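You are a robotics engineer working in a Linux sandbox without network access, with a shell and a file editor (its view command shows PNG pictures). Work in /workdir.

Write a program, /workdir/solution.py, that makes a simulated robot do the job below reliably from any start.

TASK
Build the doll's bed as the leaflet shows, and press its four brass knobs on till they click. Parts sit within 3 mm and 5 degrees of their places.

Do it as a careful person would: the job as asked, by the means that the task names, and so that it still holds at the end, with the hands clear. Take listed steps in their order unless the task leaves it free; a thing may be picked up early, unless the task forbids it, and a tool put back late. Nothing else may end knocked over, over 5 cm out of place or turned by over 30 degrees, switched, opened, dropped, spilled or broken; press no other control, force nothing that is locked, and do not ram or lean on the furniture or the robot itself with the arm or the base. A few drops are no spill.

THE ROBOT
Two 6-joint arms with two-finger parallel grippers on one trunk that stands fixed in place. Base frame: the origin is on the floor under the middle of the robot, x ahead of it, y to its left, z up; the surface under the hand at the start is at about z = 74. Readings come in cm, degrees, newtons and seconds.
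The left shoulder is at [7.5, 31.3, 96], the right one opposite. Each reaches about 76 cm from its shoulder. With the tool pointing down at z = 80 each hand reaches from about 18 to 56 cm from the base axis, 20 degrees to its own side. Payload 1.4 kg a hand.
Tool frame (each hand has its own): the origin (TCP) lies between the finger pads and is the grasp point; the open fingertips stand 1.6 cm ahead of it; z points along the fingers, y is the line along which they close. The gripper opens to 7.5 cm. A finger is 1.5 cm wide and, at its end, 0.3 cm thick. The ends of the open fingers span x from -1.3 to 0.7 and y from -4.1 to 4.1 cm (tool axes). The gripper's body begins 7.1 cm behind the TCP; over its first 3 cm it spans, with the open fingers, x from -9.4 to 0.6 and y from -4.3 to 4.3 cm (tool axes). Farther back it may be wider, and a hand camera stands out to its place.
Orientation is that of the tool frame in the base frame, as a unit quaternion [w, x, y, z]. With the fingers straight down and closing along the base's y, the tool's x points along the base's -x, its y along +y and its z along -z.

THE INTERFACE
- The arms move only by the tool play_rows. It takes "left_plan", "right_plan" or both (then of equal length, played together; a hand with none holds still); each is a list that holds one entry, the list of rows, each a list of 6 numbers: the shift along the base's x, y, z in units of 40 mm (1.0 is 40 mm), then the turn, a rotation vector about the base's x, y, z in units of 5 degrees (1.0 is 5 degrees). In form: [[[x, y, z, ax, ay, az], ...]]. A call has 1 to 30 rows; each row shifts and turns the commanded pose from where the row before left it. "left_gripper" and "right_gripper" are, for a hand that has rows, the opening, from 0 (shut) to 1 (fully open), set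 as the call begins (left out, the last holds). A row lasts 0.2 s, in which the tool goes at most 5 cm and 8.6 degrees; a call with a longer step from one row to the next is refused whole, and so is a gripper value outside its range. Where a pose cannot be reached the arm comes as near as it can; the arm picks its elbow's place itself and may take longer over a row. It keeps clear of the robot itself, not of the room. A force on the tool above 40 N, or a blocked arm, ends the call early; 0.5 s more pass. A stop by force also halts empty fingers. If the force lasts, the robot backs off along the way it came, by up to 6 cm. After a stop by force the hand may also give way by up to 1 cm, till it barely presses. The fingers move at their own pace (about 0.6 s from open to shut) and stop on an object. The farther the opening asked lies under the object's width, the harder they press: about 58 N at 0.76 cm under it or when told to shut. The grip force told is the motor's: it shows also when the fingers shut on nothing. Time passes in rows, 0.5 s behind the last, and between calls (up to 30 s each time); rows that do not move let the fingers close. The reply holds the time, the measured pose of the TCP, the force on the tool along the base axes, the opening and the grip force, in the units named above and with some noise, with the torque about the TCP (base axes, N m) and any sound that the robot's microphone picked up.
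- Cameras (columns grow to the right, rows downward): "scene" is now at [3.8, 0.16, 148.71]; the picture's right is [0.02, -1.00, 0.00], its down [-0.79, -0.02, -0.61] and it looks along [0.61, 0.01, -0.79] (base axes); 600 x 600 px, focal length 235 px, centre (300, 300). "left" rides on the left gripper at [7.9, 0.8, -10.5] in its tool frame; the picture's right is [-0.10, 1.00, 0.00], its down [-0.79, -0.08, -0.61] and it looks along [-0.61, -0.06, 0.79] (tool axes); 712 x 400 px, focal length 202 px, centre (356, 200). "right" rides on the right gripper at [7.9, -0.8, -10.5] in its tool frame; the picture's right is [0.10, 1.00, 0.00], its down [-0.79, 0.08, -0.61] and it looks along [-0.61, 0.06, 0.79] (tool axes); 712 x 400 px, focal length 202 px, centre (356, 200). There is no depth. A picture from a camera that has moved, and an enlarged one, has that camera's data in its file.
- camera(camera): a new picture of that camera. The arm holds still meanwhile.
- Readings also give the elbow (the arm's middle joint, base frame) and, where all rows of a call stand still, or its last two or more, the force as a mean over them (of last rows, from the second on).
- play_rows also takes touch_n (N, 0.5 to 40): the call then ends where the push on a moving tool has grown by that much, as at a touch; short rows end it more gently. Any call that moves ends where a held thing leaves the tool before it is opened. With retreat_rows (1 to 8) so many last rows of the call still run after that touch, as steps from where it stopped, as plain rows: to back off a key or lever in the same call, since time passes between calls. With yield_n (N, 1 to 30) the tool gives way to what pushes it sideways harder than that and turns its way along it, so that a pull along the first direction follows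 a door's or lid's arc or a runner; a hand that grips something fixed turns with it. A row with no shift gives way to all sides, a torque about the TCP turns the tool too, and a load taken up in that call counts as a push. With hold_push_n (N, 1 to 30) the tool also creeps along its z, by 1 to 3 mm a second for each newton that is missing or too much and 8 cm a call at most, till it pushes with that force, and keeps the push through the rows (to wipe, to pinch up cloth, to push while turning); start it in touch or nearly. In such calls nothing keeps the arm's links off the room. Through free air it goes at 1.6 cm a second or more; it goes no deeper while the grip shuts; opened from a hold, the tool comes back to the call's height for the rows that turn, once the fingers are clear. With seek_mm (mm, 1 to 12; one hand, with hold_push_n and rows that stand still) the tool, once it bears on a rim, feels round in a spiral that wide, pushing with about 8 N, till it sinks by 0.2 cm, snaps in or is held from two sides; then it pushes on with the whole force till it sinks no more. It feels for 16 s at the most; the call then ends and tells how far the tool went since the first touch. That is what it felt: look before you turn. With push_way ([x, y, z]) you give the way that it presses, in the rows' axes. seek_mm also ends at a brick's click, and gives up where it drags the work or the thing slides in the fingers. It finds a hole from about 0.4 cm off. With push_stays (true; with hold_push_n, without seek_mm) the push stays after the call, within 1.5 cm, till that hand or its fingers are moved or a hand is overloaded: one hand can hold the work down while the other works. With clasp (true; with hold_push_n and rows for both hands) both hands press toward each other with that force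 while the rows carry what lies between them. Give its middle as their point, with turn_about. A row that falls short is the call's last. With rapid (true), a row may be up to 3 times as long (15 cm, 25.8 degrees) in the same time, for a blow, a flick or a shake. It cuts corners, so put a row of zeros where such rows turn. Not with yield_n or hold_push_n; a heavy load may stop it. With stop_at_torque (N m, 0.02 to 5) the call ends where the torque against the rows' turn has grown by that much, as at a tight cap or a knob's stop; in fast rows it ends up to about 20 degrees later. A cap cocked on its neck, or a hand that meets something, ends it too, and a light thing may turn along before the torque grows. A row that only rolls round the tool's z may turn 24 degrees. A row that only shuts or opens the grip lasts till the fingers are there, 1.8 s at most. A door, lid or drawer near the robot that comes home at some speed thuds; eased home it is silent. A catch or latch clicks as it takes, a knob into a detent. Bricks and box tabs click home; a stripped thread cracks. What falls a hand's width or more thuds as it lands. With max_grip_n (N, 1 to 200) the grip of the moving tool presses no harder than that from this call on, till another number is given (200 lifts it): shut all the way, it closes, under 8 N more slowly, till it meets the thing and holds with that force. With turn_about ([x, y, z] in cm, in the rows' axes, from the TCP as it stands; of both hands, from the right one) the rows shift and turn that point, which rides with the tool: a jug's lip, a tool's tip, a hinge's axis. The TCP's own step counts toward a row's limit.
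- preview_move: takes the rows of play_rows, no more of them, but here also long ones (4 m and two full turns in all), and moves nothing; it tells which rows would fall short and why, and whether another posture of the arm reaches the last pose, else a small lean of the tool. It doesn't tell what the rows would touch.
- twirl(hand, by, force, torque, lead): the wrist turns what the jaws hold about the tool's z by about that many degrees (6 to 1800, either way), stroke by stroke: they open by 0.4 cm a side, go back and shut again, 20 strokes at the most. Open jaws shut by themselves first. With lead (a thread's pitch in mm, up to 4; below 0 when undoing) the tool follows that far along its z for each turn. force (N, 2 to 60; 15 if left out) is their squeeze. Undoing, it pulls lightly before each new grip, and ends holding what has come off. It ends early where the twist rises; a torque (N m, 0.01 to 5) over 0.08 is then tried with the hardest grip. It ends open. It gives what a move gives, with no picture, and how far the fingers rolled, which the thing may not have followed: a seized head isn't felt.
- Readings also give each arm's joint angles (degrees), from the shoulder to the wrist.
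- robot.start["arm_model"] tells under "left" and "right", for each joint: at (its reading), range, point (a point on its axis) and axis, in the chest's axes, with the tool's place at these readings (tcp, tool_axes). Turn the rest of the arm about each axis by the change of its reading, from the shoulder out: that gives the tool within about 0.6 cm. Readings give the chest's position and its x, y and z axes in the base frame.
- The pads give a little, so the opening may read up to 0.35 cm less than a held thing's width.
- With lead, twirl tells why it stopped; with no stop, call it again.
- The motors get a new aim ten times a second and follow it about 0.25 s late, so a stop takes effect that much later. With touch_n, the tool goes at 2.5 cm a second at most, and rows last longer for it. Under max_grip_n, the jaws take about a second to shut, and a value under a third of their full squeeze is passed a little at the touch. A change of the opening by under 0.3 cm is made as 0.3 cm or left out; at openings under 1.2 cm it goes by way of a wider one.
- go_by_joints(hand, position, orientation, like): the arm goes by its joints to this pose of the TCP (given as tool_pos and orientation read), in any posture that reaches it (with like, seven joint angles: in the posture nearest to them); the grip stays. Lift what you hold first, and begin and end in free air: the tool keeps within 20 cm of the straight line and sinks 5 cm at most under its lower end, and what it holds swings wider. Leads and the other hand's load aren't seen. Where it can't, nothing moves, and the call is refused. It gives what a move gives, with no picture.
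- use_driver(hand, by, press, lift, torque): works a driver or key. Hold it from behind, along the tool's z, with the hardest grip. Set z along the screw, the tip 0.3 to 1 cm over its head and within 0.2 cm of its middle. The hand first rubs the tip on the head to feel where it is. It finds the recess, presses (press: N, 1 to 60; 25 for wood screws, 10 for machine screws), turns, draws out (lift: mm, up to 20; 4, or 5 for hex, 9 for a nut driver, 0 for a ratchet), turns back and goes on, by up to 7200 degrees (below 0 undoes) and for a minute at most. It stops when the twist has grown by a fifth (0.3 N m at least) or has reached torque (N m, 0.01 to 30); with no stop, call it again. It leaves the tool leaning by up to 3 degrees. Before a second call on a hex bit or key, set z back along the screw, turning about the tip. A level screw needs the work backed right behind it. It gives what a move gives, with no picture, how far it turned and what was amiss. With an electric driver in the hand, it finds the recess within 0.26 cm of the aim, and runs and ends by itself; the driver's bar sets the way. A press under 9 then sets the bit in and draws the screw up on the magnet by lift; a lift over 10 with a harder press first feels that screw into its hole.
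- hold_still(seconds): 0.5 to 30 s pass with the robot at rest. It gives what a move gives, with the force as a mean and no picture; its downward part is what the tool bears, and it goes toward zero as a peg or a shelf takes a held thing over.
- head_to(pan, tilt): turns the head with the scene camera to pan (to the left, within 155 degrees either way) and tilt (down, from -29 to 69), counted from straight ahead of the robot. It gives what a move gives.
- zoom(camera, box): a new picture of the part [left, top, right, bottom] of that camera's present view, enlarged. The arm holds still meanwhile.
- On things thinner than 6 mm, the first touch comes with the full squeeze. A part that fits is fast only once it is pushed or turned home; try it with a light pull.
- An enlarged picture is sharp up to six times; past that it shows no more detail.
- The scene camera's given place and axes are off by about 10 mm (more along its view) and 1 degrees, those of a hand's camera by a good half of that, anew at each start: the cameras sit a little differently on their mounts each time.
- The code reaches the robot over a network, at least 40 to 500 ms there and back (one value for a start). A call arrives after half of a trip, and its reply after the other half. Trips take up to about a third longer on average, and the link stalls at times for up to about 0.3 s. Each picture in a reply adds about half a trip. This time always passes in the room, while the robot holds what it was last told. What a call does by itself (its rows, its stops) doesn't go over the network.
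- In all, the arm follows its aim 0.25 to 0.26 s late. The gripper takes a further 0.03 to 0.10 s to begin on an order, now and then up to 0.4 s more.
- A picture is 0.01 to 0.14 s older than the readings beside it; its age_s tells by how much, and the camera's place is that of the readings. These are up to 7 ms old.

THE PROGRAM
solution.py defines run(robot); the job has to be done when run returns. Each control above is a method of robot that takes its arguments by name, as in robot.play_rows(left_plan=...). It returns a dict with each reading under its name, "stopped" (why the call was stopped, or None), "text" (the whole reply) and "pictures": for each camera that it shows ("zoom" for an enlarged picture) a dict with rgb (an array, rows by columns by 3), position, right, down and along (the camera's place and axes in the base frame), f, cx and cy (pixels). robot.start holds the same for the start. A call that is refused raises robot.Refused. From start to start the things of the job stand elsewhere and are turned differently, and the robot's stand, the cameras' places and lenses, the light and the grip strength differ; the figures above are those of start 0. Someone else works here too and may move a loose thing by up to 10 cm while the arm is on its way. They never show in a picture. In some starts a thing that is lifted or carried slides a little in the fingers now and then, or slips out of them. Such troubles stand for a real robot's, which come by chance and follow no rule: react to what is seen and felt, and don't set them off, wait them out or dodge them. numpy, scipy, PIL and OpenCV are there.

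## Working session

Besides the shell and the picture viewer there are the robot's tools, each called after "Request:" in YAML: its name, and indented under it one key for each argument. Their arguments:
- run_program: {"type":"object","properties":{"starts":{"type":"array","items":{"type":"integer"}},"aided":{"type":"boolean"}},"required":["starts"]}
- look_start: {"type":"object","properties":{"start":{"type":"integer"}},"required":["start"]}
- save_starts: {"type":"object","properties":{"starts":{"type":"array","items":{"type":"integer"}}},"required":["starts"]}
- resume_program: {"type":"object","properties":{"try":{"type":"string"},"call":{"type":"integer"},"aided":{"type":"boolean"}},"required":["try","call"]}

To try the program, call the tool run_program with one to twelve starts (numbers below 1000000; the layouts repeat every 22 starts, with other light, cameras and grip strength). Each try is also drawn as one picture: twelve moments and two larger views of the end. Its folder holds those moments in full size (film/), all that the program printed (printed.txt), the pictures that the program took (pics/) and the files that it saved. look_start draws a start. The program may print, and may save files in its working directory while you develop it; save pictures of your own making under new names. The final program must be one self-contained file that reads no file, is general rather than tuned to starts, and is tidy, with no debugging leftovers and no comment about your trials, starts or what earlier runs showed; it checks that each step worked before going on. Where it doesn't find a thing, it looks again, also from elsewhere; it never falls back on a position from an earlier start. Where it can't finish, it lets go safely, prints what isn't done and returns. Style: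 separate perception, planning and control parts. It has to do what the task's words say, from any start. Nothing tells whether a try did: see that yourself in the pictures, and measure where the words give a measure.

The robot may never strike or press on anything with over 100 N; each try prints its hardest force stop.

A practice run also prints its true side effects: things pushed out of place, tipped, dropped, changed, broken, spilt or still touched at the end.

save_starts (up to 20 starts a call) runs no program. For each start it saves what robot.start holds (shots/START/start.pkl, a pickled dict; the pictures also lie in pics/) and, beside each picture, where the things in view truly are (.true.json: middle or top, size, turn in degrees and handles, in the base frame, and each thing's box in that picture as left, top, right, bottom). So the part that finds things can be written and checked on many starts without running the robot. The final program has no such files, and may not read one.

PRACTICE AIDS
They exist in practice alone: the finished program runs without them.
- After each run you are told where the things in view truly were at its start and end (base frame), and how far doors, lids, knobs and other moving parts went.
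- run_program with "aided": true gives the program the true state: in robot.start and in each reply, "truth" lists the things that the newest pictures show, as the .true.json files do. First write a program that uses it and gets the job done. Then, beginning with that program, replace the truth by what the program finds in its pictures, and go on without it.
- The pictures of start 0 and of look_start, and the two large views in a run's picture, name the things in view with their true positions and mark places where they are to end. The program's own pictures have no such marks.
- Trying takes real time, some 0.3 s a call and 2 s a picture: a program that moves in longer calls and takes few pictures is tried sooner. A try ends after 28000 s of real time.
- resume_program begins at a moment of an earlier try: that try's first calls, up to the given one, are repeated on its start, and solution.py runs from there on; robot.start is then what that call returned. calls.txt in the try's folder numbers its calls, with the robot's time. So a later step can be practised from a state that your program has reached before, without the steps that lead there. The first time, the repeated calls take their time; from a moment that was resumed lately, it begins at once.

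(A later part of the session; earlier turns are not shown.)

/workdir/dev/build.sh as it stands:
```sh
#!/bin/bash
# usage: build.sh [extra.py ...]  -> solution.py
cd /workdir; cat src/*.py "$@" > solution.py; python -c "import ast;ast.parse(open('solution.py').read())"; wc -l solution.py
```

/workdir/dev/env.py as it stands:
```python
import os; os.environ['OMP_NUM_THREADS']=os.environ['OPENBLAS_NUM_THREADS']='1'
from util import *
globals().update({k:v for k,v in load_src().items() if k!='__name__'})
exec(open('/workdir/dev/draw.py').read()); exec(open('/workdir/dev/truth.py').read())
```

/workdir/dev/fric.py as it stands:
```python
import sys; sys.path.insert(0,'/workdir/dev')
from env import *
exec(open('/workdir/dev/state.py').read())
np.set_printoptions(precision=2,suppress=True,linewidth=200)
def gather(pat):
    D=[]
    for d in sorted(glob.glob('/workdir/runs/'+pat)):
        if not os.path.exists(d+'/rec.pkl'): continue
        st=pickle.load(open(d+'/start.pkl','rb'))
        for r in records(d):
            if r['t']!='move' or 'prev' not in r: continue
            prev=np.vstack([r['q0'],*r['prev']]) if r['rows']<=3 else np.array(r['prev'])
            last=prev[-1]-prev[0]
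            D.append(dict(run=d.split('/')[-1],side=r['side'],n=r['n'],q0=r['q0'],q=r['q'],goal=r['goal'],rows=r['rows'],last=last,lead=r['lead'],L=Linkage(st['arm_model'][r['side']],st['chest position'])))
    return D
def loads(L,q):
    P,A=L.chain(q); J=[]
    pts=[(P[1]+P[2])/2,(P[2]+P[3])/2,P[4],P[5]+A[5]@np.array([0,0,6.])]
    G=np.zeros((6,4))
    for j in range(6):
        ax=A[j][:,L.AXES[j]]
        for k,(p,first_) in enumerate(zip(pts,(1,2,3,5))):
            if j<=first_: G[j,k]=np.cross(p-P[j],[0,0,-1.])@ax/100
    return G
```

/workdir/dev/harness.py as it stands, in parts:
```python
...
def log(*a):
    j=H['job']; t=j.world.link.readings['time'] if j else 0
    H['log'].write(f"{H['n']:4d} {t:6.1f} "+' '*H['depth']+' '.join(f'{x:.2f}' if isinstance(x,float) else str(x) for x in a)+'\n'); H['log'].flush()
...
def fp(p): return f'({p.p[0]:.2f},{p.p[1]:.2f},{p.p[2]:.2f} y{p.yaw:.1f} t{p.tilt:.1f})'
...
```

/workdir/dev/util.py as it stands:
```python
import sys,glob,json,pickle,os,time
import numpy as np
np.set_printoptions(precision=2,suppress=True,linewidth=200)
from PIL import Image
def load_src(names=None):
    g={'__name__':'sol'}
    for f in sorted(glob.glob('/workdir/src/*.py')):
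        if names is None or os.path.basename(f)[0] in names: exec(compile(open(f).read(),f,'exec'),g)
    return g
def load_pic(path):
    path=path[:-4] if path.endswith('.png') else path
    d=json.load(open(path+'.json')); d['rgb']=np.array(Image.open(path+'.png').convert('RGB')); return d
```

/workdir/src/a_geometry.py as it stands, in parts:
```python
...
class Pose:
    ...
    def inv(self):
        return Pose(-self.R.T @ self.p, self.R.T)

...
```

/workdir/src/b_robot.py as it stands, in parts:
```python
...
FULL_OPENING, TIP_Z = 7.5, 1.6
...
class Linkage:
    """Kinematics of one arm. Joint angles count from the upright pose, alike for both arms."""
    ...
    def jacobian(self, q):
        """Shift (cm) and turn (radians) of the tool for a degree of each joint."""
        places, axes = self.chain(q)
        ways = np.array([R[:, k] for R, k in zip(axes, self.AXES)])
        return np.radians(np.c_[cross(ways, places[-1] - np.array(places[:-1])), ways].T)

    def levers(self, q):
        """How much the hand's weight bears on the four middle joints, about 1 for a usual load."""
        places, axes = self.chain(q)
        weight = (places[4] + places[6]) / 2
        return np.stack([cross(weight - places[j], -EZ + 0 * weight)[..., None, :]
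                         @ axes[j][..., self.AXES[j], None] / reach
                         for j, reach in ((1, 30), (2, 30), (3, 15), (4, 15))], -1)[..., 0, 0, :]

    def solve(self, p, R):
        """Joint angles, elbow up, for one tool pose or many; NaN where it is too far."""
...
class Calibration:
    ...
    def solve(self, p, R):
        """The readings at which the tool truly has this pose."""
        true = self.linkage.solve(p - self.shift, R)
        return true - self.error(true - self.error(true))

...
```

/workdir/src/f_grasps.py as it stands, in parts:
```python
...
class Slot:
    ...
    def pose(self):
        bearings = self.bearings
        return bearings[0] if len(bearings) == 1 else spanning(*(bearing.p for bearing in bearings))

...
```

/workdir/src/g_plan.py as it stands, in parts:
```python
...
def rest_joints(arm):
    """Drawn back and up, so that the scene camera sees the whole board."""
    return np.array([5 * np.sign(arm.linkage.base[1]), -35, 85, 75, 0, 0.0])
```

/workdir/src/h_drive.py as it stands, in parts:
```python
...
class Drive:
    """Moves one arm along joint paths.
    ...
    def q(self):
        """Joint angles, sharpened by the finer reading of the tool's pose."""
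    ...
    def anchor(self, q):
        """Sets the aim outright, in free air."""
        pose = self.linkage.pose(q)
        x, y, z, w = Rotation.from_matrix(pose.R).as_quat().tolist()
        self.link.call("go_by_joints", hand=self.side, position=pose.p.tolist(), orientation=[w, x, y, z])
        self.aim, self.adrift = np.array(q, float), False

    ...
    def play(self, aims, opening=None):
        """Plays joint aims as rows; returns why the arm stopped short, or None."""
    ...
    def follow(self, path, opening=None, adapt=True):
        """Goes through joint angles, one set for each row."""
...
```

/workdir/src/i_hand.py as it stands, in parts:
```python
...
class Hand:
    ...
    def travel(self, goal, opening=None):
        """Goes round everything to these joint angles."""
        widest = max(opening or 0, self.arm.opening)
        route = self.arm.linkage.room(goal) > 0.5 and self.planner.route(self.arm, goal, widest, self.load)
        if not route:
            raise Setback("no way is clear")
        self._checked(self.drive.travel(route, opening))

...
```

```bash
cd /workdir && cat > /tmp/a2.py <<'EOF'
import sys; sys.path.insert(0,'/workdir/dev')
from fric import *
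D=gather('014_start5')
S=[d for d in D if d['side']=='left' and d['q0'][2]<50]
for d in S[20:60]:
    C=d['goal']-d['q0']; E=d['q']-d['goal']
    print(d['n'],d['rows'],d['q0'][1:4].round(1),'C',C[1:4].round(2),'E',E[1:4].round(2),'lead+',d['lead'][1][1:4].round(2),'lead-',d['lead'][-1][1:4].round(2))
EOF
python /tmp/a2.py; python - <<'EOF'
import pickle
st=pickle.load(open('/workdir/runs/014_start5/start.pkl','rb'))
print(st['arm_model']['left'])
EOF
```

```text
254 1 [61.  40.7 77.5] C [-0.15  0.   -0.29] E [ 0.27 -0.02 -0.39] lead+ [2.03 0.88 1.49] lead- [-2.38 -1.31 -1.56]
255 1 [61.2 40.7 76.8] C [-0.26  0.    0.39] E [ 0.33 -0.17  0.09] lead+ [1.97 0.88 1.57] lead- [-2.56 -1.31 -1.3 ]
256 1 [61.2 40.5 77.3] C [-0.23  0.    0.  ] E [-0.16  1.06 -0.45] lead+ [1.96 0.88 1.49] lead- [-2.84 -1.31 -1.34]
257 1 [60.8 41.6 76.8] C [-0.39  0.   -0.29] E [-0.34  0.82 -1.15] lead+ [1.94 0.88 1.42] lead- [-2.63 -1.31 -1.43]
258 1 [60.1 42.4 75.4] C [0.   0.   0.47] E [ 0.08  0.98 -0.39] lead+ [1.96 0.88 1.46] lead- [-2.4  -1.31 -1.22]
259 1 [60.2 43.4 75.5] C [-0.67  0.   -0.32] E [-0.03  0.61 -0.68] lead+ [1.91 0.88 1.57] lead- [-2.39 -1.31 -1.3 ]
260 1 [59.5 44.  74.5] C [-0.29  0.    0.23] E [-0.33  1.28 -0.32] lead+ [1.89 0.88 1.6 ] lead- [-2.37 -1.31 -1.06]
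265 1 [58.9 45.3 74.4] C [-0.42  0.   -0.51] E [ 0.47 -0.06  0.03] lead+ [1.89 0.89 1.62] lead- [-2.23 -1.31 -1.22]
266 1 [58.9 45.2 73.9] C [-0.43  0.    0.  ] E [ 0.12  0.4  -0.09] lead+ [1.89 0.89 1.61] lead- [-2.66 -1.31 -1.24]
267 1 [58.6 45.6 73.8] C [-0.34  0.    0.  ] E [-0.67  1.39 -0.61] lead+ [1.86 0.89 1.59] lead- [-2.69 -1.31 -1.25]
268 1 [57.6 47.  73.2] C [ 0.    0.   -0.66] E [ 0.08  0.05 -0.19] lead+ [1.91 0.89 1.46] lead- [-2.3  -1.31 -1.4 ]
273 2 [57.7 47.1 72.4] C [0.92 0.   0.  ] E [-0.4   0.65 -0.15] lead+ [1.85 0.88 1.48] lead- [-2.31 -1.31 -1.3 ]
278 1 [58.2 47.7 72.2] C [ 0.16  0.   -0.67] E [ 0.02 -0.11  0.26] lead+ [1.87 0.89 1.43] lead- [-2.31 -1.31 -1.39]
283 2 [58.4 47.6 71.8] C [1.11 0.   0.  ] E [-0.39 -0.   -0.1 ] lead+ [1.82 0.88 1.37] lead- [-2.31 -1.3  -1.55]
284 2 [59.1 47.6 71.7] C [0.64 0.   0.  ] E [-0.56  0.41 -0.48] lead+ [1.82 0.88 1.37] lead- [-2.31 -1.3  -1.56]
289 1 [59.2 48.  71.2] C [-0.25  0.   -0.42] E [ 0.25  1.09 -1.2 ] lead+ [1.84 0.89 1.37] lead- [-2.32 -1.31 -1.54]
290 1 [59.2 49.1 69.6] C [-0.83  0.    0.37] E [ 0.02  0.11 -0.17] lead+ [1.82 0.89 1.43] lead- [-2.47 -1.31 -1.29]
291 1 [58.4 49.2 69.8] C [0. 0. 0.] E [-0.04  0.38 -0.1 ] lead+ [1.82 0.89 1.53] lead- [-2.49 -1.31 -1.28]
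292 1 [58.3 49.6 69.7] C [-0.24  0.   -0.15] E [-0.59  1.31 -1.1 ] lead+ [1.81 0.89 1.5 ] lead- [-2.46 -1.31 -1.31]
415 1 [58.5 49.3 68.6] C [ 0.68 -1.52  1.03] E [-0.28  0.32 -0.06] lead+ [2.02 0.83 1.58] lead- [-2.28 -1.64 -1.27]
416 1 [58.9 48.1 69.6] C [ 0.11  0.   -0.24] E [ 0.6  -0.12  0.01] lead+ [2.17 0.79 1.58] lead- [-2.23 -1.78 -1.28]
417 1 [59.6 48.  69.4] C [-0.54  0.    0.08] E [ 0.53 -0.08 -0.06] lead+ [1.78 0.8  1.57] lead- [-2.34 -1.75 -1.28]
418 1 [59.6 47.9 69.4] C [-0.5   0.    0.18] E [ 0.09  0.1  -0.05] lead+ [1.78 0.8  1.62] lead- [-2.83 -1.74 -1.29]
423 2 [59.2 48.  69.5] C [0.88 0.   0.  ] E [-0.46  0.29 -0.42] lead+ [1.79 0.8  1.64] lead- [-2.58 -1.72 -1.28]
424 2 [59.6 48.3 69.1] C [0.55 0.   0.  ] E [-0.49  0.19 -0.3 ] lead+ [1.8  0.82 1.59] lead- [-2.56 -1.67 -1.29]
428 1 [59.7 48.5 68.8] C [0.23 0.   0.41] E [-0.19  0.11 -0.03] lead+ [1.79 0.83 1.6 ] lead- [-2.62 -1.65 -1.29]
429 1 [59.7 48.6 69.2] C [0.14 0.   0.  ] E [-0.16  0.08  0.  ] lead+ [1.96 0.83 1.62] lead- [-2.61 -1.64 -1.28]
430 1 [59.7 48.7 69.2] C [0. 0. 0.] E [ 0.07 -0.22 -0.03] lead+ [2.08 0.83 1.62] lead- [-2.57 -1.63 -1.28]
431 1 [59.8 48.5 69.2] C [0.13 0.   0.12] E [-0.2   0.33 -0.09] lead+ [2.05 0.84 1.61] lead- [-2.53 -1.61 -1.29]
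435 4 [59.7 48.8 69.2] C [-0.36 -7.87  8.19] E [-0.92  1.71 -0.76] lead+ [2.11 0.89 1.43] lead- [-2.44 -1.47 -1.33]
440 1 [58.4 42.6 76.6] C [ 1.7  -3.54  2.52] E [0.67 0.29 0.34] lead+ [2.25 0.85 1.57] lead- [-2.29 -1.61 -1.29]
445 3 [60.8 39.4 79.5] C [ 3.63 -6.72  3.11] E [ 0.07  0.93 -0.41] lead+ [1.85 0.87 1.43] lead- [-2.27 -1.52 -1.34]
450 1 [64.5 33.6 82.2] C [-0.44  0.   -0.84] E [-0.32  1.94 -0.72] lead+ [1.84 0.65 1.47] lead- [-2.31 -1.58 -1.2 ]
451 1 [63.7 35.5 80.6] C [-0.66  0.   -0.6 ] E [-0.98  2.46 -1.22] lead+ [1.87 0.79 1.51] lead- [-2.17 -1.54 -1.08]
452 1 [62.1 38.  78.8] C [-0.3   0.   -0.47] E [ 0.15  0.13 -0.04] lead+ [1.91 0.84 1.5 ] lead- [-2.02 -1.52 -1.06]
453 1 [61.9 38.1 78.3] C [0.39 0.   0.  ] E [-0.13  0.46 -0.03] lead+ [1.87 0.84 1.51] lead- [-2.15 -1.52 -1.03]
454 1 [62.2 38.6 78.3] C [ 0.    0.   -0.35] E [ 0.07  0.6  -0.12] lead+ [1.94 0.84 1.49] lead- [-2.13 -1.52 -1.08]
455 1 [62.3 39.2 77.8] C [-0.49  0.   -0.31] E [ 0.52  0.81 -0.4 ] lead+ [1.92 0.84 1.5 ] lead- [-2.15 -1.52 -1.06]
456 1 [62.3 40.  77.1] C [-0.94  0.    0.  ] E [ 0.26  0.91 -0.29] lead+ [1.9  0.84 1.55] lead- [-2.53 -1.52 -0.89]
461 2 [61.6 40.9 76.8] C [ 0.53 -5.38  4.83] E [-0.78  1.14 -0.86] lead+ [1.84 0.84 1.45] lead- [-2.5  -1.51 -1.19]
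{'at': [-0.93, -8.11, 0.0, 101.47, 86.03, 90.25, -2.14], 'range': [[-148.0, 173.0], [-88.0, 118.0], [0.0, 0.0], [2.0, 175.0], [-88.0, 88.0], [2.0, 178.0], [-118.0, 118.0]], 'point': [[6.0, 30.0, -4.09], [8.0, 30.03, 0.0], [8.0, 30.03, 0.0], [4.27, 29.97, 26.14], [29.08, 30.37, 30.69], [33.11, 30.44, 23.34], [29.2, 30.39, 19.76]], 'axis': [[0.0, 0.0, -1.0], [-0.0163, 0.9999, 0.0], [0.0, 0.0, 0.0], [-0.0163, 0.9999, 0.0], [-0.0163, 0.9999, 0.0], [0.9998, 0.0162, 0.0108], [-0.0107, -0.0046, 0.9999]], 'slides': [False, False, False, False, False, False, False], 'tcp': [24.94, 30.55, 6.62], 'tool_axes': [[-0.9997, 0.021, -0.0106], [0.021, 0.9998, 0.0048], [0.0107, 0.0046, -0.9999]]}
```

```bash
cd /workdir && cat > /tmp/a3.py <<'EOF'
import sys; sys.path.insert(0,'/workdir/dev')
from fric import *
import collections
D=gather('01[34]_*')
G=collections.defaultdict(list)
for d in D:
    if d['rows']<=2 and d['q0'][2]<60 and abs(d['goal'][2]-d['q0'][2])<.03: G[d['run'],d['side'],d['n']//300].append(d)
for k,S in G.items():
    if len(S)<12: continue
    E=np.array([d['q']-d['goal'] for d in S]); q=np.array([d['q0'] for d in S])
    print(k,len(S),'J3',q[:,2].mean().round(0),'E3 mean',E[:,2].mean().round(2),'pos',(E[:,2]>.3).mean().round(2),'neg',(E[:,2]<-.3).mean().round(2))
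S=[d for s in G.values() for d in s if d['q0'][2]<52]
for a in (-1,0,1):
  o=''
  for b in (-1,0,1):
    T=[d for d in S if np.sign(np.round(d['goal'][1]-d['q0'][1],1))==a and np.sign(np.round(d['goal'][3]-d['q0'][3],1))==b]
    if T: E=np.array([d['q'][2]-d['goal'][2] for d in T]); o+=f' | J2 {a} J4 {b} n{len(T)} {E.mean():.2f} sd {E.std():.2f}'
  print(o)
EOF
python /tmp/a3.py; head -c 1500 runs/014_start5/calls.txt
```

```text
('013_start1', 'right', 0) 40 J3 58.0 E3 mean 0.0 pos 0.02 neg 0.02
('013_start1', 'left', 0) 30 J3 52.0 E3 mean 0.0 pos 0.0 neg 0.0
('013_start1', 'left', 1) 140 J3 49.0 E3 mean 0.05 pos 0.06 neg 0.01
('013_start1', 'left', 2) 27 J3 47.0 E3 mean -0.04 pos 0.04 neg 0.04
('013_start1', 'right', 3) 24 J3 58.0 E3 mean -0.03 pos 0.0 neg 0.04
('013_start4', 'left', 0) 43 J3 52.0 E3 mean 0.02 pos 0.07 neg 0.05
('013_start4', 'left', 1) 107 J3 48.0 E3 mean -0.02 pos 0.07 neg 0.09
('013_start7', 'left', 0) 12 J3 59.0 E3 mean -0.01 pos 0.0 neg 0.0
('013_start7', 'right', 0) 12 J3 55.0 E3 mean -0.02 pos 0.0 neg 0.0
('014_start11', 'left', 0) 53 J3 44.0 E3 mean 0.07 pos 0.11 neg 0.06
('014_start11', 'left', 1) 72 J3 46.0 E3 mean -0.08 pos 0.06 neg 0.15
('014_start11', 'right', 3) 31 J3 53.0 E3 mean -0.03 pos 0.0 neg 0.03
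('014_start13', 'left', 2) 31 J3 48.0 E3 mean -0.37 pos 0.03 neg 0.45
('014_start19', 'right', 0) 33 J3 54.0 E3 mean 0.42 pos 0.52 neg 0.0
('014_start19', 'right', 1) 44 J3 58.0 E3 mean 0.1 pos 0.14 neg 0.0
('014_start19', 'right', 2) 30 J3 52.0 E3 mean 0.12 pos 0.17 neg 0.0
('014_start19', 'left', 2) 63 J3 51.0 E3 mean 0.01 pos 0.03 neg 0.05
('014_start19', 'left', 3) 124 J3 55.0 E3 mean 0.09 pos 0.1 neg 0.0
('014_start19', 'left', 4) 115 J3 56.0 E3 mean 0.15 pos 0.18 neg 0.0
('014_start19', 'left', 5) 79 J3 47.0 E3 mean 0.33 pos 0.38 neg 0.01
('014_start19', 'left', 6) 33 J3 42.0 E3 mean 0.6 pos 0.7 neg 0.03
('014_start22', 'right', 0) 54 J3 56.0 E3 mean 0.07 pos 0.13 neg 0.06
('014_start22', 'left', 1) 51 J3 53.0 E3 mean 0.07 pos 0.16 neg 0.02
('014_start22', 'left', 2) 15 J3 53.0 E3 mean -0.41 pos 0.07 neg 0.4
('014_start24', 'left', 1) 91 J3 39.0 E3 mean 0.29 pos 0.33 neg 0.15
('014_start25', 'right', 0) 23 J3 49.0 E3 mean -0.1 pos 0.0 neg 0.22
('014_start25', 'left', 1) 26 J3 57.0 E3 mean 0.05 pos 0.08 neg 0.04
('014_start31', 'right', 0) 21 J3 57.0 E3 mean 0.03 pos 0.0 neg 0.0
('014_start4', 'left', 1) 32 J3 51.0 E3 mean 0.18 pos 0.28 neg 0.03
('014_start5', 'left', 0) 39 J3 44.0 E3 mean 0.32 pos 0.49 neg 0.13
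('014_start5', 'right', 0) 13 J3 55.0 E3 mean 0.07 pos 0.08 neg 0.0
('014_start5', 'left', 1) 103 J3 49.0 E3 mean 0.33 pos 0.38 neg 0.01
('014_start5', 'left', 2) 74 J3 55.0 E3 mean 0.2 pos 0.28 neg 0.0
('014_start5', 'left', 4) 30 J3 57.0 E3 mean 0.07 pos 0.07 neg 0.0
('014_start5', 'left', 5) 38 J3 56.0 E3 mean 0.17 pos 0.21 neg 0.03
('014_start7', 'left', 1) 51 J3 37.0 E3 mean 0.12 pos 0.29 neg 0.16
('014_start7', 'left', 2) 19 J3 45.0 E3 mean 0.22 pos 0.37 neg 0.0
('014_start8', 'left', 1) 17 J3 50.0 E3 mean -0.04 pos 0.06 neg 0.18
('014_start8', 'right', 2) 12 J3 50.0 E3 mean 0.14 pos 0.17 neg 0.0
 | J2 -1 J4 -1 n134 0.41 sd 0.70 | J2 -1 J4 0 n248 0.26 sd 0.65 | J2 -1 J4 1 n40 0.19 sd 0.45
 | J2 0 J4 -1 n77 0.16 sd 0.56 | J2 0 J4 0 n45 0.08 sd 0.21 | J2 0 J4 1 n30 0.01 sd 0.54
 | J2 1 J4 -1 n53 0.12 sd 0.59 | J2 1 J4 0 n274 0.00 sd 0.48 | J2 1 J4 1 n120 -0.06 sd 0.40
1 0.9 s go_by_joints
2 3.9 s play_rows
3 4.8 s go_by_joints
4 8.2 s play_rows
5 8.2 s camera
6 8.8 s zoom
7 8.9 s zoom
8 9.0 s zoom
9 19.2 s play_rows
10 19.2 s camera
11 22.6 s play_rows
12 22.7 s camera
13 26.1 s play_rows
14 29.8 s play_rows
15 29.9 s camera
16 32.5 s play_rows
17 32.5 s camera
18 39.4 s play_rows
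19 44.2 s play_rows
20 44.3 s camera
21 46.7 s play_rows
22 47.9 s play_rows
23 49.4 s play_rows
24 51.4 s play_rows
25 58.4 s play_rows
26 62.1 s play_rows
27 62.2 s camera
28 64.5 s play_rows
29 65.8 s play_rows
30 67.7 s play_rows
31 73.7 s play_rows
32 80.1 s play_rows
33 80.1 s camera
34 80.5 s zoom
35 83.3 s play_rows
36 84.8 s play_rows
37 85.9 s play_rows
38 87.1 s play_rows
39 88.1 s play_rows
40 90.1 s play_rows
41 95.5 s play_rows
42 95.6 s camera
43 97.7 s play_rows
44 98.9 s play_rows
45 99.9 s play_rows
46 101.9 s play_rows
47 107.9 s play_rows
48 114.5 s play_rows
49 115.5 s play_rows
50 115.6 s camera
51 115.8 s zoom
52 118.2 s play_rows
53 119.4 s play_rows
54 120.4 s play_rows
55 122.4 s play_rows
56 129.5 s play_rows
57 133.5 s play_rows
58 133.6 s camera
59 136.4 s play_rows
60 137.2 s play_rows
61 139.2 s play_rows
62 147.6 s play_rows
63 150.8 s play_rows
64 150.9 s camera
65 151.2 s zoom
66 153.1 s play_rows
67 154.7 s play_rows
68 156.0 s play_rows
69 157.6 s play_rows
70 158.6 s play_rows
71 160.5 s play_rows
72 167.2 s play_rows
73 168.4 s play_rows
74 168.5 s camera
75 170.9 s play_rows
76 171.9 s play_rows
77 173.9 s play_rows
78 179.9
```

```bash
cd /workdir && cat > /tmp/a4.py <<'EOF'
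import sys; sys.path.insert(0,'/workdir/dev')
from fric import *
import collections
D=gather('01[34]_*')
def resid(d):
    L=d['L']; q=d['goal']; fr=Drive.FRICTION+Drive.FRICTION_BY_LOAD*np.abs(np.r_[0,L.levers(q),0])
    way=np.sign(d['last'])*(np.abs(d['last'])>.05)*(np.abs(d['q']-d['q0'])>.25)*(np.sign(d['q']-d['q0'])==np.sign(d['last']))
    lead=np.where(way>0,d['lead'][1],d['lead'][-1])
    r=d['q']-(q+lead)+Drive.DROOP+way*fr
    return way,r
G=collections.defaultdict(list)
for d in D: G[d['run'],d['side']].append(d)
for k,S in G.items():
    if len(S)<150: continue
    o=f'{k[0][2:]:12s} {k[1][0]}'
    for part in np.array_split(np.arange(len(S)),max(1,len(S)//120)):
        A=[];y=[]
        for i in part:
            d=S[i]; way,r=resid(d); Ji=np.linalg.inv(d['L'].jacobian(d['goal']))
            for j in (1,2,3):
                if way[j] and abs(r[j])<3: A.append(np.r_[Ji[j,:3],np.eye(3)[j-1]*way[j]]); y.append(r[j])
        A=np.array(A);y=np.array(y); x=np.linalg.solve(A.T@A+.3*np.eye(6),A.T@y)
        o+=f' | {x[:3]*10} {np.sqrt(np.mean(y**2)):.2f}>{np.std(y-A@x):.2f}'
    print(o.replace('  ',' '))
EOF
sed -i 's/^D=gather/np.set_printoptions(precision=1)\nD=gather/' /tmp/a4.py; python /tmp/a4.py
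```

```text
3_start1   l | [-1.1 -1.  0.7] 0.65>0.56 | [ 0.9 2.7 -0.4] 0.91>0.52 | [ 0.3 -0.2 0.3] 0.39>0.35
3_start1   r | [ 0.2 0.6 -0. ] 0.37>0.33 | [-0.3 1.4 -1.3] 0.55>0.47
3_start4   l | [-0.9 -1.4 -0. ] 0.70>0.56 | [-0.7 -0.1 0.9] 1.09>1.03
3_start9   r | [-1.1 1.2 -0.4] 0.46>0.41
4_start10  r | [0.5 0.6 0.5] 0.41>0.35
4_start11  l | [ 0. -0.4 -0.2] 0.41>0.39 | [-0.6 -1.3 -0.4] 0.40>0.30 | [-0.8 0. -0.3] 0.40>0.32
4_start11  r | [-0.9 1. -0.1] 0.42>0.33
4_start13  r | [ 1.1 -0.3 0.3] 0.51>0.42
4_start19  l | [-0.6 -0.4 -0.4] 0.48>0.44 | [ 0.8 1.2 -2. ] 0.56>0.41 | [-0.2 0.1 -2.4] 0.61>0.38 | [ 0.8 2. -2.6] 1.04>0.47
4_start19  r | [-1.8 1.1 -0.5] 0.62>0.42 | [-1.9 2.8 -0.7] 0.57>0.34
4_start22  l | [-0.3 0.3 0.3] 0.45>0.42 | [0.5 1. 1.1] 0.51>0.42
4_start24  l | [ 0.3 0.3 -1. ] 0.66>0.61
4_start24  r | [-0.3 -0.3 0.5] 0.44>0.41
4_start31  l | [-0.5 -1.2 -0.2] 0.49>0.44
4_start31  r | [-0.3 0.2 -0.7] 0.42>0.38 | [ 0.3 1.9 -2.1] 0.65>0.51
4_start4   r | [ 0.3 0. -0.3] 0.33>0.30 | [-0.1 1.2 0.7] 0.38>0.25 | [-2.3 3.2 0.3] 0.36>0.26
4_start5   l | [ 0.2 0.7 -0.2] 0.56>0.53 | [-1.2 -0.2 -0.9] 0.72>0.44 | [ 2.  5. -0.9] 1.00>0.38 | [-1.9 0.3 -0.5] 0.73>0.39 | [-0.3 3.1 -2.4] 0.78>0.42 | [-1.8 -1.8 -1.1] 0.58>0.39 | [-1.8 0.7 -0.9] 0.65>0.29 | [-0.5 2. -0.5] 0.65>0.22 | [-1.8 -0.4 -1.7] 0.65>0.35
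4_start7   l | [ 0.1 0. -0.6] 0.46>0.42 | [-0.4 1.1 -0.2] 0.49>0.36
4_start7   r | [0. 0.3 0.4] 0.32>0.30 | [1.2 0. 1.1] 0.45>0.30 | [ 0.5 -0.3 -0.4] 0.38>0.36
4_start8   r | [-0.2 0.4 0.6] 0.35>0.32 | [-0.1 -0.  0.5] 0.50>0.47 | [0.3 0. 0.7] 0.37>0.33
```

```bash
cd /workdir && for s in 19 5 4 31; do echo == $s; grep '!!' runs/014_start$s/log.txt | cut -c1-200 | grep -v heard | head -8; grep -c go_by runs/014_start$s/calls.txt; done; grep -l preview -r runs/*/calls.txt | head; cat dev/b.sh; sed -n 1,30p dev/x_press.py | cut -c1-160
```

```text
== 19
2
== 5
2
== 4
2
== 31
 850 1124.6    !! play_rows stopped in row 2 (left hand): the arm was blocked (hand on something outside); the commanded pose is now the measured one stopped in row 2 (left hand): the arm was blocked 
3
#!/bin/bash
cd /workdir; rm -f dev/STOP; dev/build.sh dev/state.py dev/harness.py "$@"
def _bear_down(self):
    q, clicked = self.arm.q, False; p0=self.arm.tool.pose.p
    log('bear start F',self.drive.reading('contact_force'),self.drive.reading('wrist_torque'))
    for newtons in (4, 8, 12, 16, 20, 24, 28, 32, 36):
        reply = self.drive.play([q + self.drive.centre + self.drive.bearing_down(q, newtons)] * 3)
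        self.world.update()
        log('bear',newtons,'ff',self.drive.bearing_down(q, newtons),'dq',self.arm.q-q,'dp',self.arm.tool.pose.p-p0,'F',self.drive.reading('contact_force'),self.
        clicked = "click" in reply["text"]
        if clicked or reply["stopped"]:
            break
    self._checked(self.drive.play(np.linspace(self.drive.aim, self.drive.q + self.drive.centre, 4)[1:]))
    log('bear end','dq',self.arm.q-q,'dp',self.arm.tool.pose.p-p0,'F',self.drive.reading('contact_force'))
    return True
Hand._bear_down=_bear_down
```

```bash
cd /workdir && cat > dev/x_drift.py <<'EOF'
def experiment(job,cfg):
    W=job.world; link=W.link; arm=W.arms[0]; d=arm.drive
    q0=np.array([0,38,40,75,0,0.]); d.anchor(d.q-(0,8,0,0,0,0)); d.travel([rest_joints(arm)],FULL_OPENING); d.travel([q0])
    log('pose',fp(d.linkage.pose(q0)))
    def pv(rows):
        r=link.robot.preview_move(left_plan=[rows]); log('PV',{k:v for k,v in r.items() if k!='text'} if isinstance(r,dict) else '',r['text'] if isinstance(r,dict) else r)
    def measure(tag):
        out=[]
        for s in (1,-1):
            d.play(np.linspace(q0+s*np.array([3,5,5,5,4,4]),q0,5).tolist()+[q0]); out.append(d.q-q0)
        mid=np.mean(out,0); J=d.linkage.jacobian(q0)
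        log('MEASURE',tag,'mid',mid,'half',(out[0]-out[1])/2,'mm',(J@mid)[:3]*10,'deg',np.degrees((J@mid)[3:]))
    pv([[0,0,0,0,0,0]]); pv([[.5,0,0,0,0,0]]*12)
    measure('start'); measure('start'); d.anchor(q0-(0,3,0,0,0,0)); measure('anchored')
    rnd=np.random.default_rng(0)
    for rep in range(2):
        for k in range(40):
            d.follow([q0+rnd.choice([-.5,0,.5],6)])
        measure('nudges')
    for k in range(6):
        d.travel([rest_joints(arm)]); d.travel([q0])
    measure('travels')
    for k in range(10):
        d.travel([q0+(0,-8,10,0,0,0)]); d.travel([q0])
    measure('short travels')
    pv([[0,0,0,0,0,0]]); pv([[.5,0,0,0,0,0]]*12)
    d.anchor(q0-(0,3,0,0,0,0)); measure('anchored'); d.anchor(q0); measure('anchored same')
    return 'ok'
EOF
echo '{}' > dev/cfg.json; dev/b.sh dev/x_drift.py; python -c "
import sys; sys.path.insert(0,'dev')
from env import *
st=pickle.load(open('runs/014_start5/start.pkl','rb')); L=Linkage(st['arm_model']['left'],st['chest position']); print(L.pose(np.array([0,38,40,75,0,0.])).p)"
```

```text
2914 solution.py
[ 53.96  30.   104.36]
```

Request:
run_program:
  starts: [0]
  aided: true

```text
start 0: the program ran to its end; ended at 221 s after 140 calls; force stops 0; side effects: none; picture: runs/015_start0/film.png
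truly, at the start (base frame, cm): short bed end middle [53.3, -15.5, 81.5], turned 13.0 degrees; side rail middle [47.5, 20.5, 76.4], turned 0.0 degrees; side rail middle [47.5, 25.2, 76.4], turned 0.0 degrees; bed slat middle [36.5, 39.1, 75.6], turned -90.0 degrees; bed slat middle [39.7, 36.0, 75.6], turned -90.0 degrees; bed slat middle [45.3, 42.6, 75.6], turned -89.0 degrees; bed slat middle [57.4, 34.8, 75.6], turned -9.0 degrees; bed slat middle [59.9, 45.9, 75.0], turned -176.0 degrees; tall heart panel middle [48.5, -36.0, 81.0], turned -90.0 degrees; short heart panel middle [48.5, -31.0, 78.5], turned -90.0 degrees; bed knob middle [45.7, -14.6, 76.0], turned -1.0 degrees; bed knob middle [34.6, -20.9, 76.0], turned 122.0 degrees; bed knob middle [37.4, -5.6, 76.0], turned -112.0 degrees; bed knob middle [44.5, -46.8, 75.4], turned -81.0 degrees; panel holder middle [48.5, -33.5, 76.3], turned -90.0 degrees; green felt board middle [49.0, 0.0, 74.4], turned -90.0 degrees
truly, at the end (base frame, cm): short bed end middle [53.3, -15.5, 81.5], turned 13.0 degrees; side rail middle [47.5, 20.5, 76.4], turned 0.0 degrees; side rail middle [47.5, 25.2, 76.4], turned 0.0 degrees; bed slat middle [36.5, 39.1, 75.6], turned -90.0 degrees; bed slat middle [39.7, 36.0, 75.6], turned -90.0 degrees; bed slat middle [45.3, 42.6, 75.6], turned -89.0 degrees; bed slat middle [57.4, 34.8, 75.6], turned -9.0 degrees; bed slat middle [59.9, 45.9, 75.0], turned -176.0 degrees; tall heart panel middle [48.5, -36.0, 81.0], turned -90.0 degrees; short heart panel middle [48.5, -31.0, 78.5], turned -90.0 degrees; bed knob middle [45.7, -14.6, 76.0], turned -1.0 degrees; bed knob middle [34.6, -20.9, 76.0], turned 122.0 degrees; bed knob middle [37.4, -5.6, 76.0], turned -112.0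 degrees; bed knob middle [44.5, -46.8, 75.4], turned -81.0 degrees; panel holder middle [48.5, -33.5, 76.3], turned -90.0 degrees; tall bed end middle [56.0, 13.5, 83.5], turned -90.0 degrees
ok calls 136 pics 0 real 486 cpu 2
```

```bash
cd /workdir && grep -v ' mv ' runs/015_start0/log.txt | cut -c1-330
```

```text
   0    0.0 cwd /workdir/runs/015_start0 (0.0, 0)
   3    8.2 pose (53.96,30.00,104.36 y180.0 t153.0)
   3    8.2 PV {'stopped': None, 'every row is in reach': '', 'truth': [{'name': 'short bed end', 'centre': [53.3, -15.5, 81.5], 'size': [5.2, 19.2, 13.3], 'yaw': 13.0, 'tilt': 0, 'foot_top_z': [74.9, 88.2]}, {'name': 'side rail', 'centre': [47.5, 20.5, 76.4], 'size': [30.4, 1.2, 3.0], 'yaw': 0.0, 'tilt': 0, 'foot_top_z': [74.9,
   3    8.2 PV {'stopped': None, 'left hand would fall short': 'row 2, 3, 4, 5, 6, 7, 8, 9, 10, 11, 12 (row 2: joint 4 at its end (1 is at the shoulder); short by 2.1 cm and 0.0 degrees; no clear posture reaches the last pose from here)', 'truth': [{'name': 'short bed end', 'centre': [53.3, -15.5, 81.5], 'size': [5.2, 19.2, 13.3
   5   12.3 MEASURE start mid [-0.11  0.23  0.15  0.03 -0.09 -0.04] half [0.33 1.18 1.24 1.06 0.92 0.85] mm [-0.09 -0.72 -2.66] deg [ 0.06  0.41 -0.04]
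   7   16.5 MEASURE start mid [-0.05  0.32  0.    0.13 -0.06 -0.14] half [0.24 1.79 0.22 1.58 0.96 0.84] mm [-0.08 -0.38 -2.77] deg [-0.01  0.46  0.1 ]
  10   21.5 MEASURE anchored mid [-0.06  0.09  0.45 -0.18  0.11 -0.02] half [0.29 1.69 0.24 1.59 0.97 0.9 ] mm [-0.11 -0.84 -2.87] deg [-0.11  0.37 -0.09]
  52   75.5 MEASURE nudges mid [-0.15  0.02  0.55 -0.27 -0.28 -0.21] half [0.33 1.41 0.84 1.31 1.07 0.82] mm [-0.05 -0.57 -2.67] deg [0.15 0.3  0.17]
  94  129.2 MEASURE nudges mid [-0.08  0.42  0.09 -0.03 -0.14 -0.04] half [0.27 1.39 0.88 1.28 1.05 0.95] mm [ 0.52 -0.31 -3.78] deg [0.1  0.48 0.02]
 108  178.0 MEASURE travels mid [-0.11  0.34 -0.01  0.05 -0.21 -0.17] half [0.37 1.54 0.61 1.37 1.11 0.75] mm [ 0.33 -0.44 -2.68] deg [0.11 0.37 0.14]
 130  210.4 MEASURE short travels mid [-0.12  0.3   0.2   0.   -0.08 -0.17] half [0.3  1.51 0.79 1.18 0.9  0.72] mm [-0.02 -0.94 -3.44] deg [-0.01  0.5   0.06]
 130  210.4 PV {'stopped': None, 'every row is in reach': '', 'truth': [{'name': 'short bed end', 'centre': [53.3, -15.5, 81.5], 'size': [5.2, 19.2, 13.3], 'yaw': 13.0, 'tilt': 0, 'foot_top_z': [74.9, 88.2]}, {'name': 'side rail', 'centre': [47.5, 20.5, 76.4], 'size': [30.4, 1.2, 3.0], 'yaw': 0.0, 'tilt': 0, 'foot_top_z': [74.9,
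 130  210.4 PV {'stopped': None, 'left hand would fall short': 'row 2, 3, 4, 5, 6, 7, 8, 9, 10, 11, 12 (row 2: joint 4 at its end (1 is at the shoulder); short by 2.1 cm and 0.0 degrees; no clear posture reaches the last pose from here)', 'truth': [{'name': 'short bed end', 'centre': [53.3, -15.5, 81.5], 'size': [5.2, 19.2, 13.3
 133  215.7 MEASURE anchored mid [-0.04  0.16  0.39 -0.21  0.07 -0.07] half [0.25 1.78 0.29 1.57 0.94 0.83] mm [ 0.22 -0.58 -3.07] deg [-0.09  0.35 -0.01]
 136  220.5 MEASURE anchored same mid [-0.05 -0.    0.65 -0.26 -0.09 -0.11] half [0.25 1.46 0.64 1.36 0.99 0.82] mm [-0.37 -0.27 -3.05] deg [0.03 0.39 0.09]
 136  220.5 END ok
```

```bash
cd /workdir && cat > /tmp/a5.py <<'EOF'
import sys; sys.path.insert(0,'/workdir/dev')
from fric import *
D=[d for d in gather('015_*') if d['rows']==1]
E=np.array([d['q']-d['goal'] for d in D]); C=np.array([d['goal']-d['q0'] for d in D])
print('rms',np.sqrt((E**2).mean(0)),E.mean(0))
for d in D[:24]: print((d['goal']-d['q0'])[1:4],(d['q']-d['goal'])[1:4],d['lead'][1][1:4],d['lead'][-1][1:4])
EOF
python /tmp/a5.py
```

```text
rms [0.09 0.31 0.39 0.32 0.13 0.12] [-0.02  0.01 -0.02 -0.03 -0.03 -0.04]
[ 1.6  -0.21  1.27] [ 0.19 -0.21 -0.71] [2.03 0.9  1.22] [-2.2  -1.23 -1.73]
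[-0.69 -0.29  1.71] [ 0.21 -0.29  0.19] [1.82 0.92 1.56] [-2.24 -1.16 -1.65]
[ 0.29  1.29 -0.19] [ 0.28 -0.12 -0.1 ] [1.75 0.92 1.43] [-2.37 -1.12 -1.69]
[ 0.22 -0.88  0.1 ] [-0.21  0.51 -0.07] [1.59 0.94 1.45] [-2.4  -1.19 -1.62]
[ 0.21 -0.01 -0.93] [-0.03 -0.3  -0.47] [1.8  0.85 1.51] [-2.41 -1.48 -1.66]
[-0.97 -0.2   1.47] [ 0.11 -0.67  0.03] [1.72 0.86 1.54] [-2.35 -1.43 -1.5 ]
[-0.11  1.17 -0.53] [-0.1  -0.09  0.01] [1.7  0.95 1.51] [-2.43 -1.11 -1.55]
[ 0.1  -0.41  0.49] [-0.11  0.4  -0.5 ] [1.72 0.97 1.5 ] [-2.36 -1.15 -1.59]
[0.61 0.6  0.  ] [-0.23  0.9  -0.07] [1.78 0.93 1.84] [-2.35 -1.42 -1.61]
[ 0.73 -1.4   0.57] [-0.17  0.32 -0.11] [1.86 0.62 1.74] [-2.31 -1.46 -1.62]
[ 0.17  0.18 -0.39] [ 0.4   0.32 -0.16] [1.97 0.64 1.72] [-2.28 -1.57 -1.62]
[-0.4  -0.32  0.16] [-0.51 -0.11 -0.01] [1.71 0.42 1.75] [-2.36 -1.64 -1.51]
[0.01 0.11 0.51] [ 0.03 -0.18  0.52] [1.76 0.45 1.68] [-2.09 -1.56 -1.55]
[-0.03  0.18 -1.02] [-0.1   0.01  0.22] [1.76 0.62 1.37] [-2.1  -1.56 -1.65]
[ 0.1  -0.51 -0.22] [ 0.09  0.19 -0.39] [1.76 0.68 1.33] [-2.1  -1.49 -1.8 ]
[ 0.41 -0.69 -0.11] [-0.02  0.09 -0.12] [1.7  0.69 1.42] [-2.17 -1.53 -1.57]
[-0.98  0.41  1.12] [0.39 0.3  0.1 ] [1.67 0.71 1.45] [-2.21 -1.51 -1.56]
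[-0.39  0.2  -0.1 ] [ 0.31 -0.08  0.03] [1.59 0.6  1.39] [-2.47 -1.5  -1.58]
[ 0.19 -0.42 -1.03] [-0.02  0.09 -0.3 ] [1.57 0.7  1.42] [-2.59 -1.44 -1.62]
[0.52 0.41 0.3 ] [-0.07  0.01  0.09] [1.6  0.72 1.48] [-2.52 -1.45 -1.42]
[-0.43 -0.01 -0.09] [-0.21  0.21 -0.07] [1.65 0.71 1.43] [-2.45 -1.45 -1.43]
[ 0.21 -0.21  0.07] [-0.01 -0.18  0.13] [1.69 0.71 1.44] [-2.31 -1.45 -1.39]
[-0.49  0.18  0.87] [ 0.5  -0.39  0.52] [1.68 0.75 1.4 ] [-2.3  -1.33 -1.51]
[-0.5  -0.11 -1.02] [-0.41 -0.39  0.21] [1.68 0.96 1.16] [-2.78 -1.27 -1.61]
```

```bash
cd /workdir
cat > dev/stat.py <<'EOF'
import sys,glob,re,collections
rows=collections.defaultdict(list)
for d in sorted(glob.glob('/workdir/runs/'+sys.argv[1])):
    cur=None; o=[]
    def close(t):
        if cur: o.append((cur['k'],t-cur['t'],cur['e'],cur['r']))
    for l in open(d+'/log.txt'):
        w=l.split()
        if len(w)<3 or not w[0].isdigit(): continue
        t=float(w[1]); s=' '.join(w[2:])
        if s.startswith(('MOVE','SQUARE','PRESS ','END','---- take_stock')):
            close(t); k='stock' if 'stock' in s else 'park' if '-> park' in s else re.match(r'MOVE (\w+ )?(\w+) \(',s).group(2) if s.startswith('MOVE') else w[2].lower()
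            cur=dict(k=k,t=t,e='',r='')
        elif cur and s.startswith('ENTER'): cur['e']+=w[3][0]
        elif cur and s.startswith('SETBACK'): cur['r']='!'
    for k,t,e,r in o: rows[k].append((t,r))
    if len(sys.argv)>2: print(d.split('_')[-1],' '.join(f'{t:.0f}{e}{r}' for k,t,e,r in o if k==sys.argv[2]))
print(' | '.join(f'{k} n{len(v)} !{sum(bool(r) for _,r in v)} {sum(t for t,_ in v)/len(v):.0f}s' for k,v in rows.items()))
EOF
python dev/stat.py '014_*' rail; python dev/stat.py '014_*' slat | head -12;  python dev/stat.py '014_*' panel | head -12 | grep -v ' $'; python dev/stat.py '014_*' knob | head -12| grep -v ' $'; python dev/stat.py '014_*' square | head -12| grep -v ' $'
```

```text
start10 119TTTT 36! 130TTTT
start11 320TTTFFFFTTTFFFT 174TFTFTT
start13 107TTTT 132TTTT
start19 311TTTTFFFFTTFTT! 80TTTT 344TTTFFFFTTTTTTFFFF! 303TTTFFTTTTT! 172TTFTTT! 102TT!
start22 115TTTFT 90TTTT
start24 138TTTT 326TTTFFTTTT
start25 77TTTT 81TTTT
start31 89TTTT 109TTTT
start4 164TTTTTT 90TTTT! 519TTTFTTFFFFTTFFFF!
start5 231FTTFFFT! 281FTTFFT! 419TTTFFFTTTFFFFTTTFFFF! 226TTTTTTFFFT 384TTTTTFFFTTFTTFFFF! 92TFTTT
start7 103TTTT 171TTTTTTTT! 48! 101TTTT
start8 106TTFTT 118TTTT
park n74 !5 29s | end n24 !0 42s | stock n50 !15 26s | rail n36 !14 178s | square n35 !1 33s | slat n55 !12 54s | panel n13 !3 67s | knob n22 !8 41s | press n15 !1 24s
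start10 105FFT 55T 60T 14! 14! 13! 22!
start11 46T 53T 53T 54T 53T
start13 45T 63T 57T 12! 70FT 120FT
start19 
start22 41T 46T 50T 205FFFFFF! 46T 9! 4! 8!
start24 109FFT 82FT 58T 67T! 52T!
start25 45T 67FT 52T 58T
start31 64T 48T 60T 63T 57T
start4 
start5 51T 48T 47T 57T
start7 69T 74T 55T 54T 53T
start8 41T 49T 9! 48T 65T 46T
start11 111T! 46T 59T
start13 69T 51T
start31 113T 71T 32!
start7 63T 57T
start8 83! 54T 66FT
start11 82T 12! 70T 68T 50T
start13 16! 7! 63T 8! 7! 7! 14!
start31 63T 55T
start7 13! 51T 56T 41T
start8 66T 53T 60T 51T
start10 28 26
start11 23 30 50
start13 24
start19 42 17 26 19 32 25
start22 40
start24 34 52 55
start25 17!
start31 39 45 49
start4 22
start5 25 32 37 37 41
start7 21 41 38 31 40 37 40
start8 21 34
```

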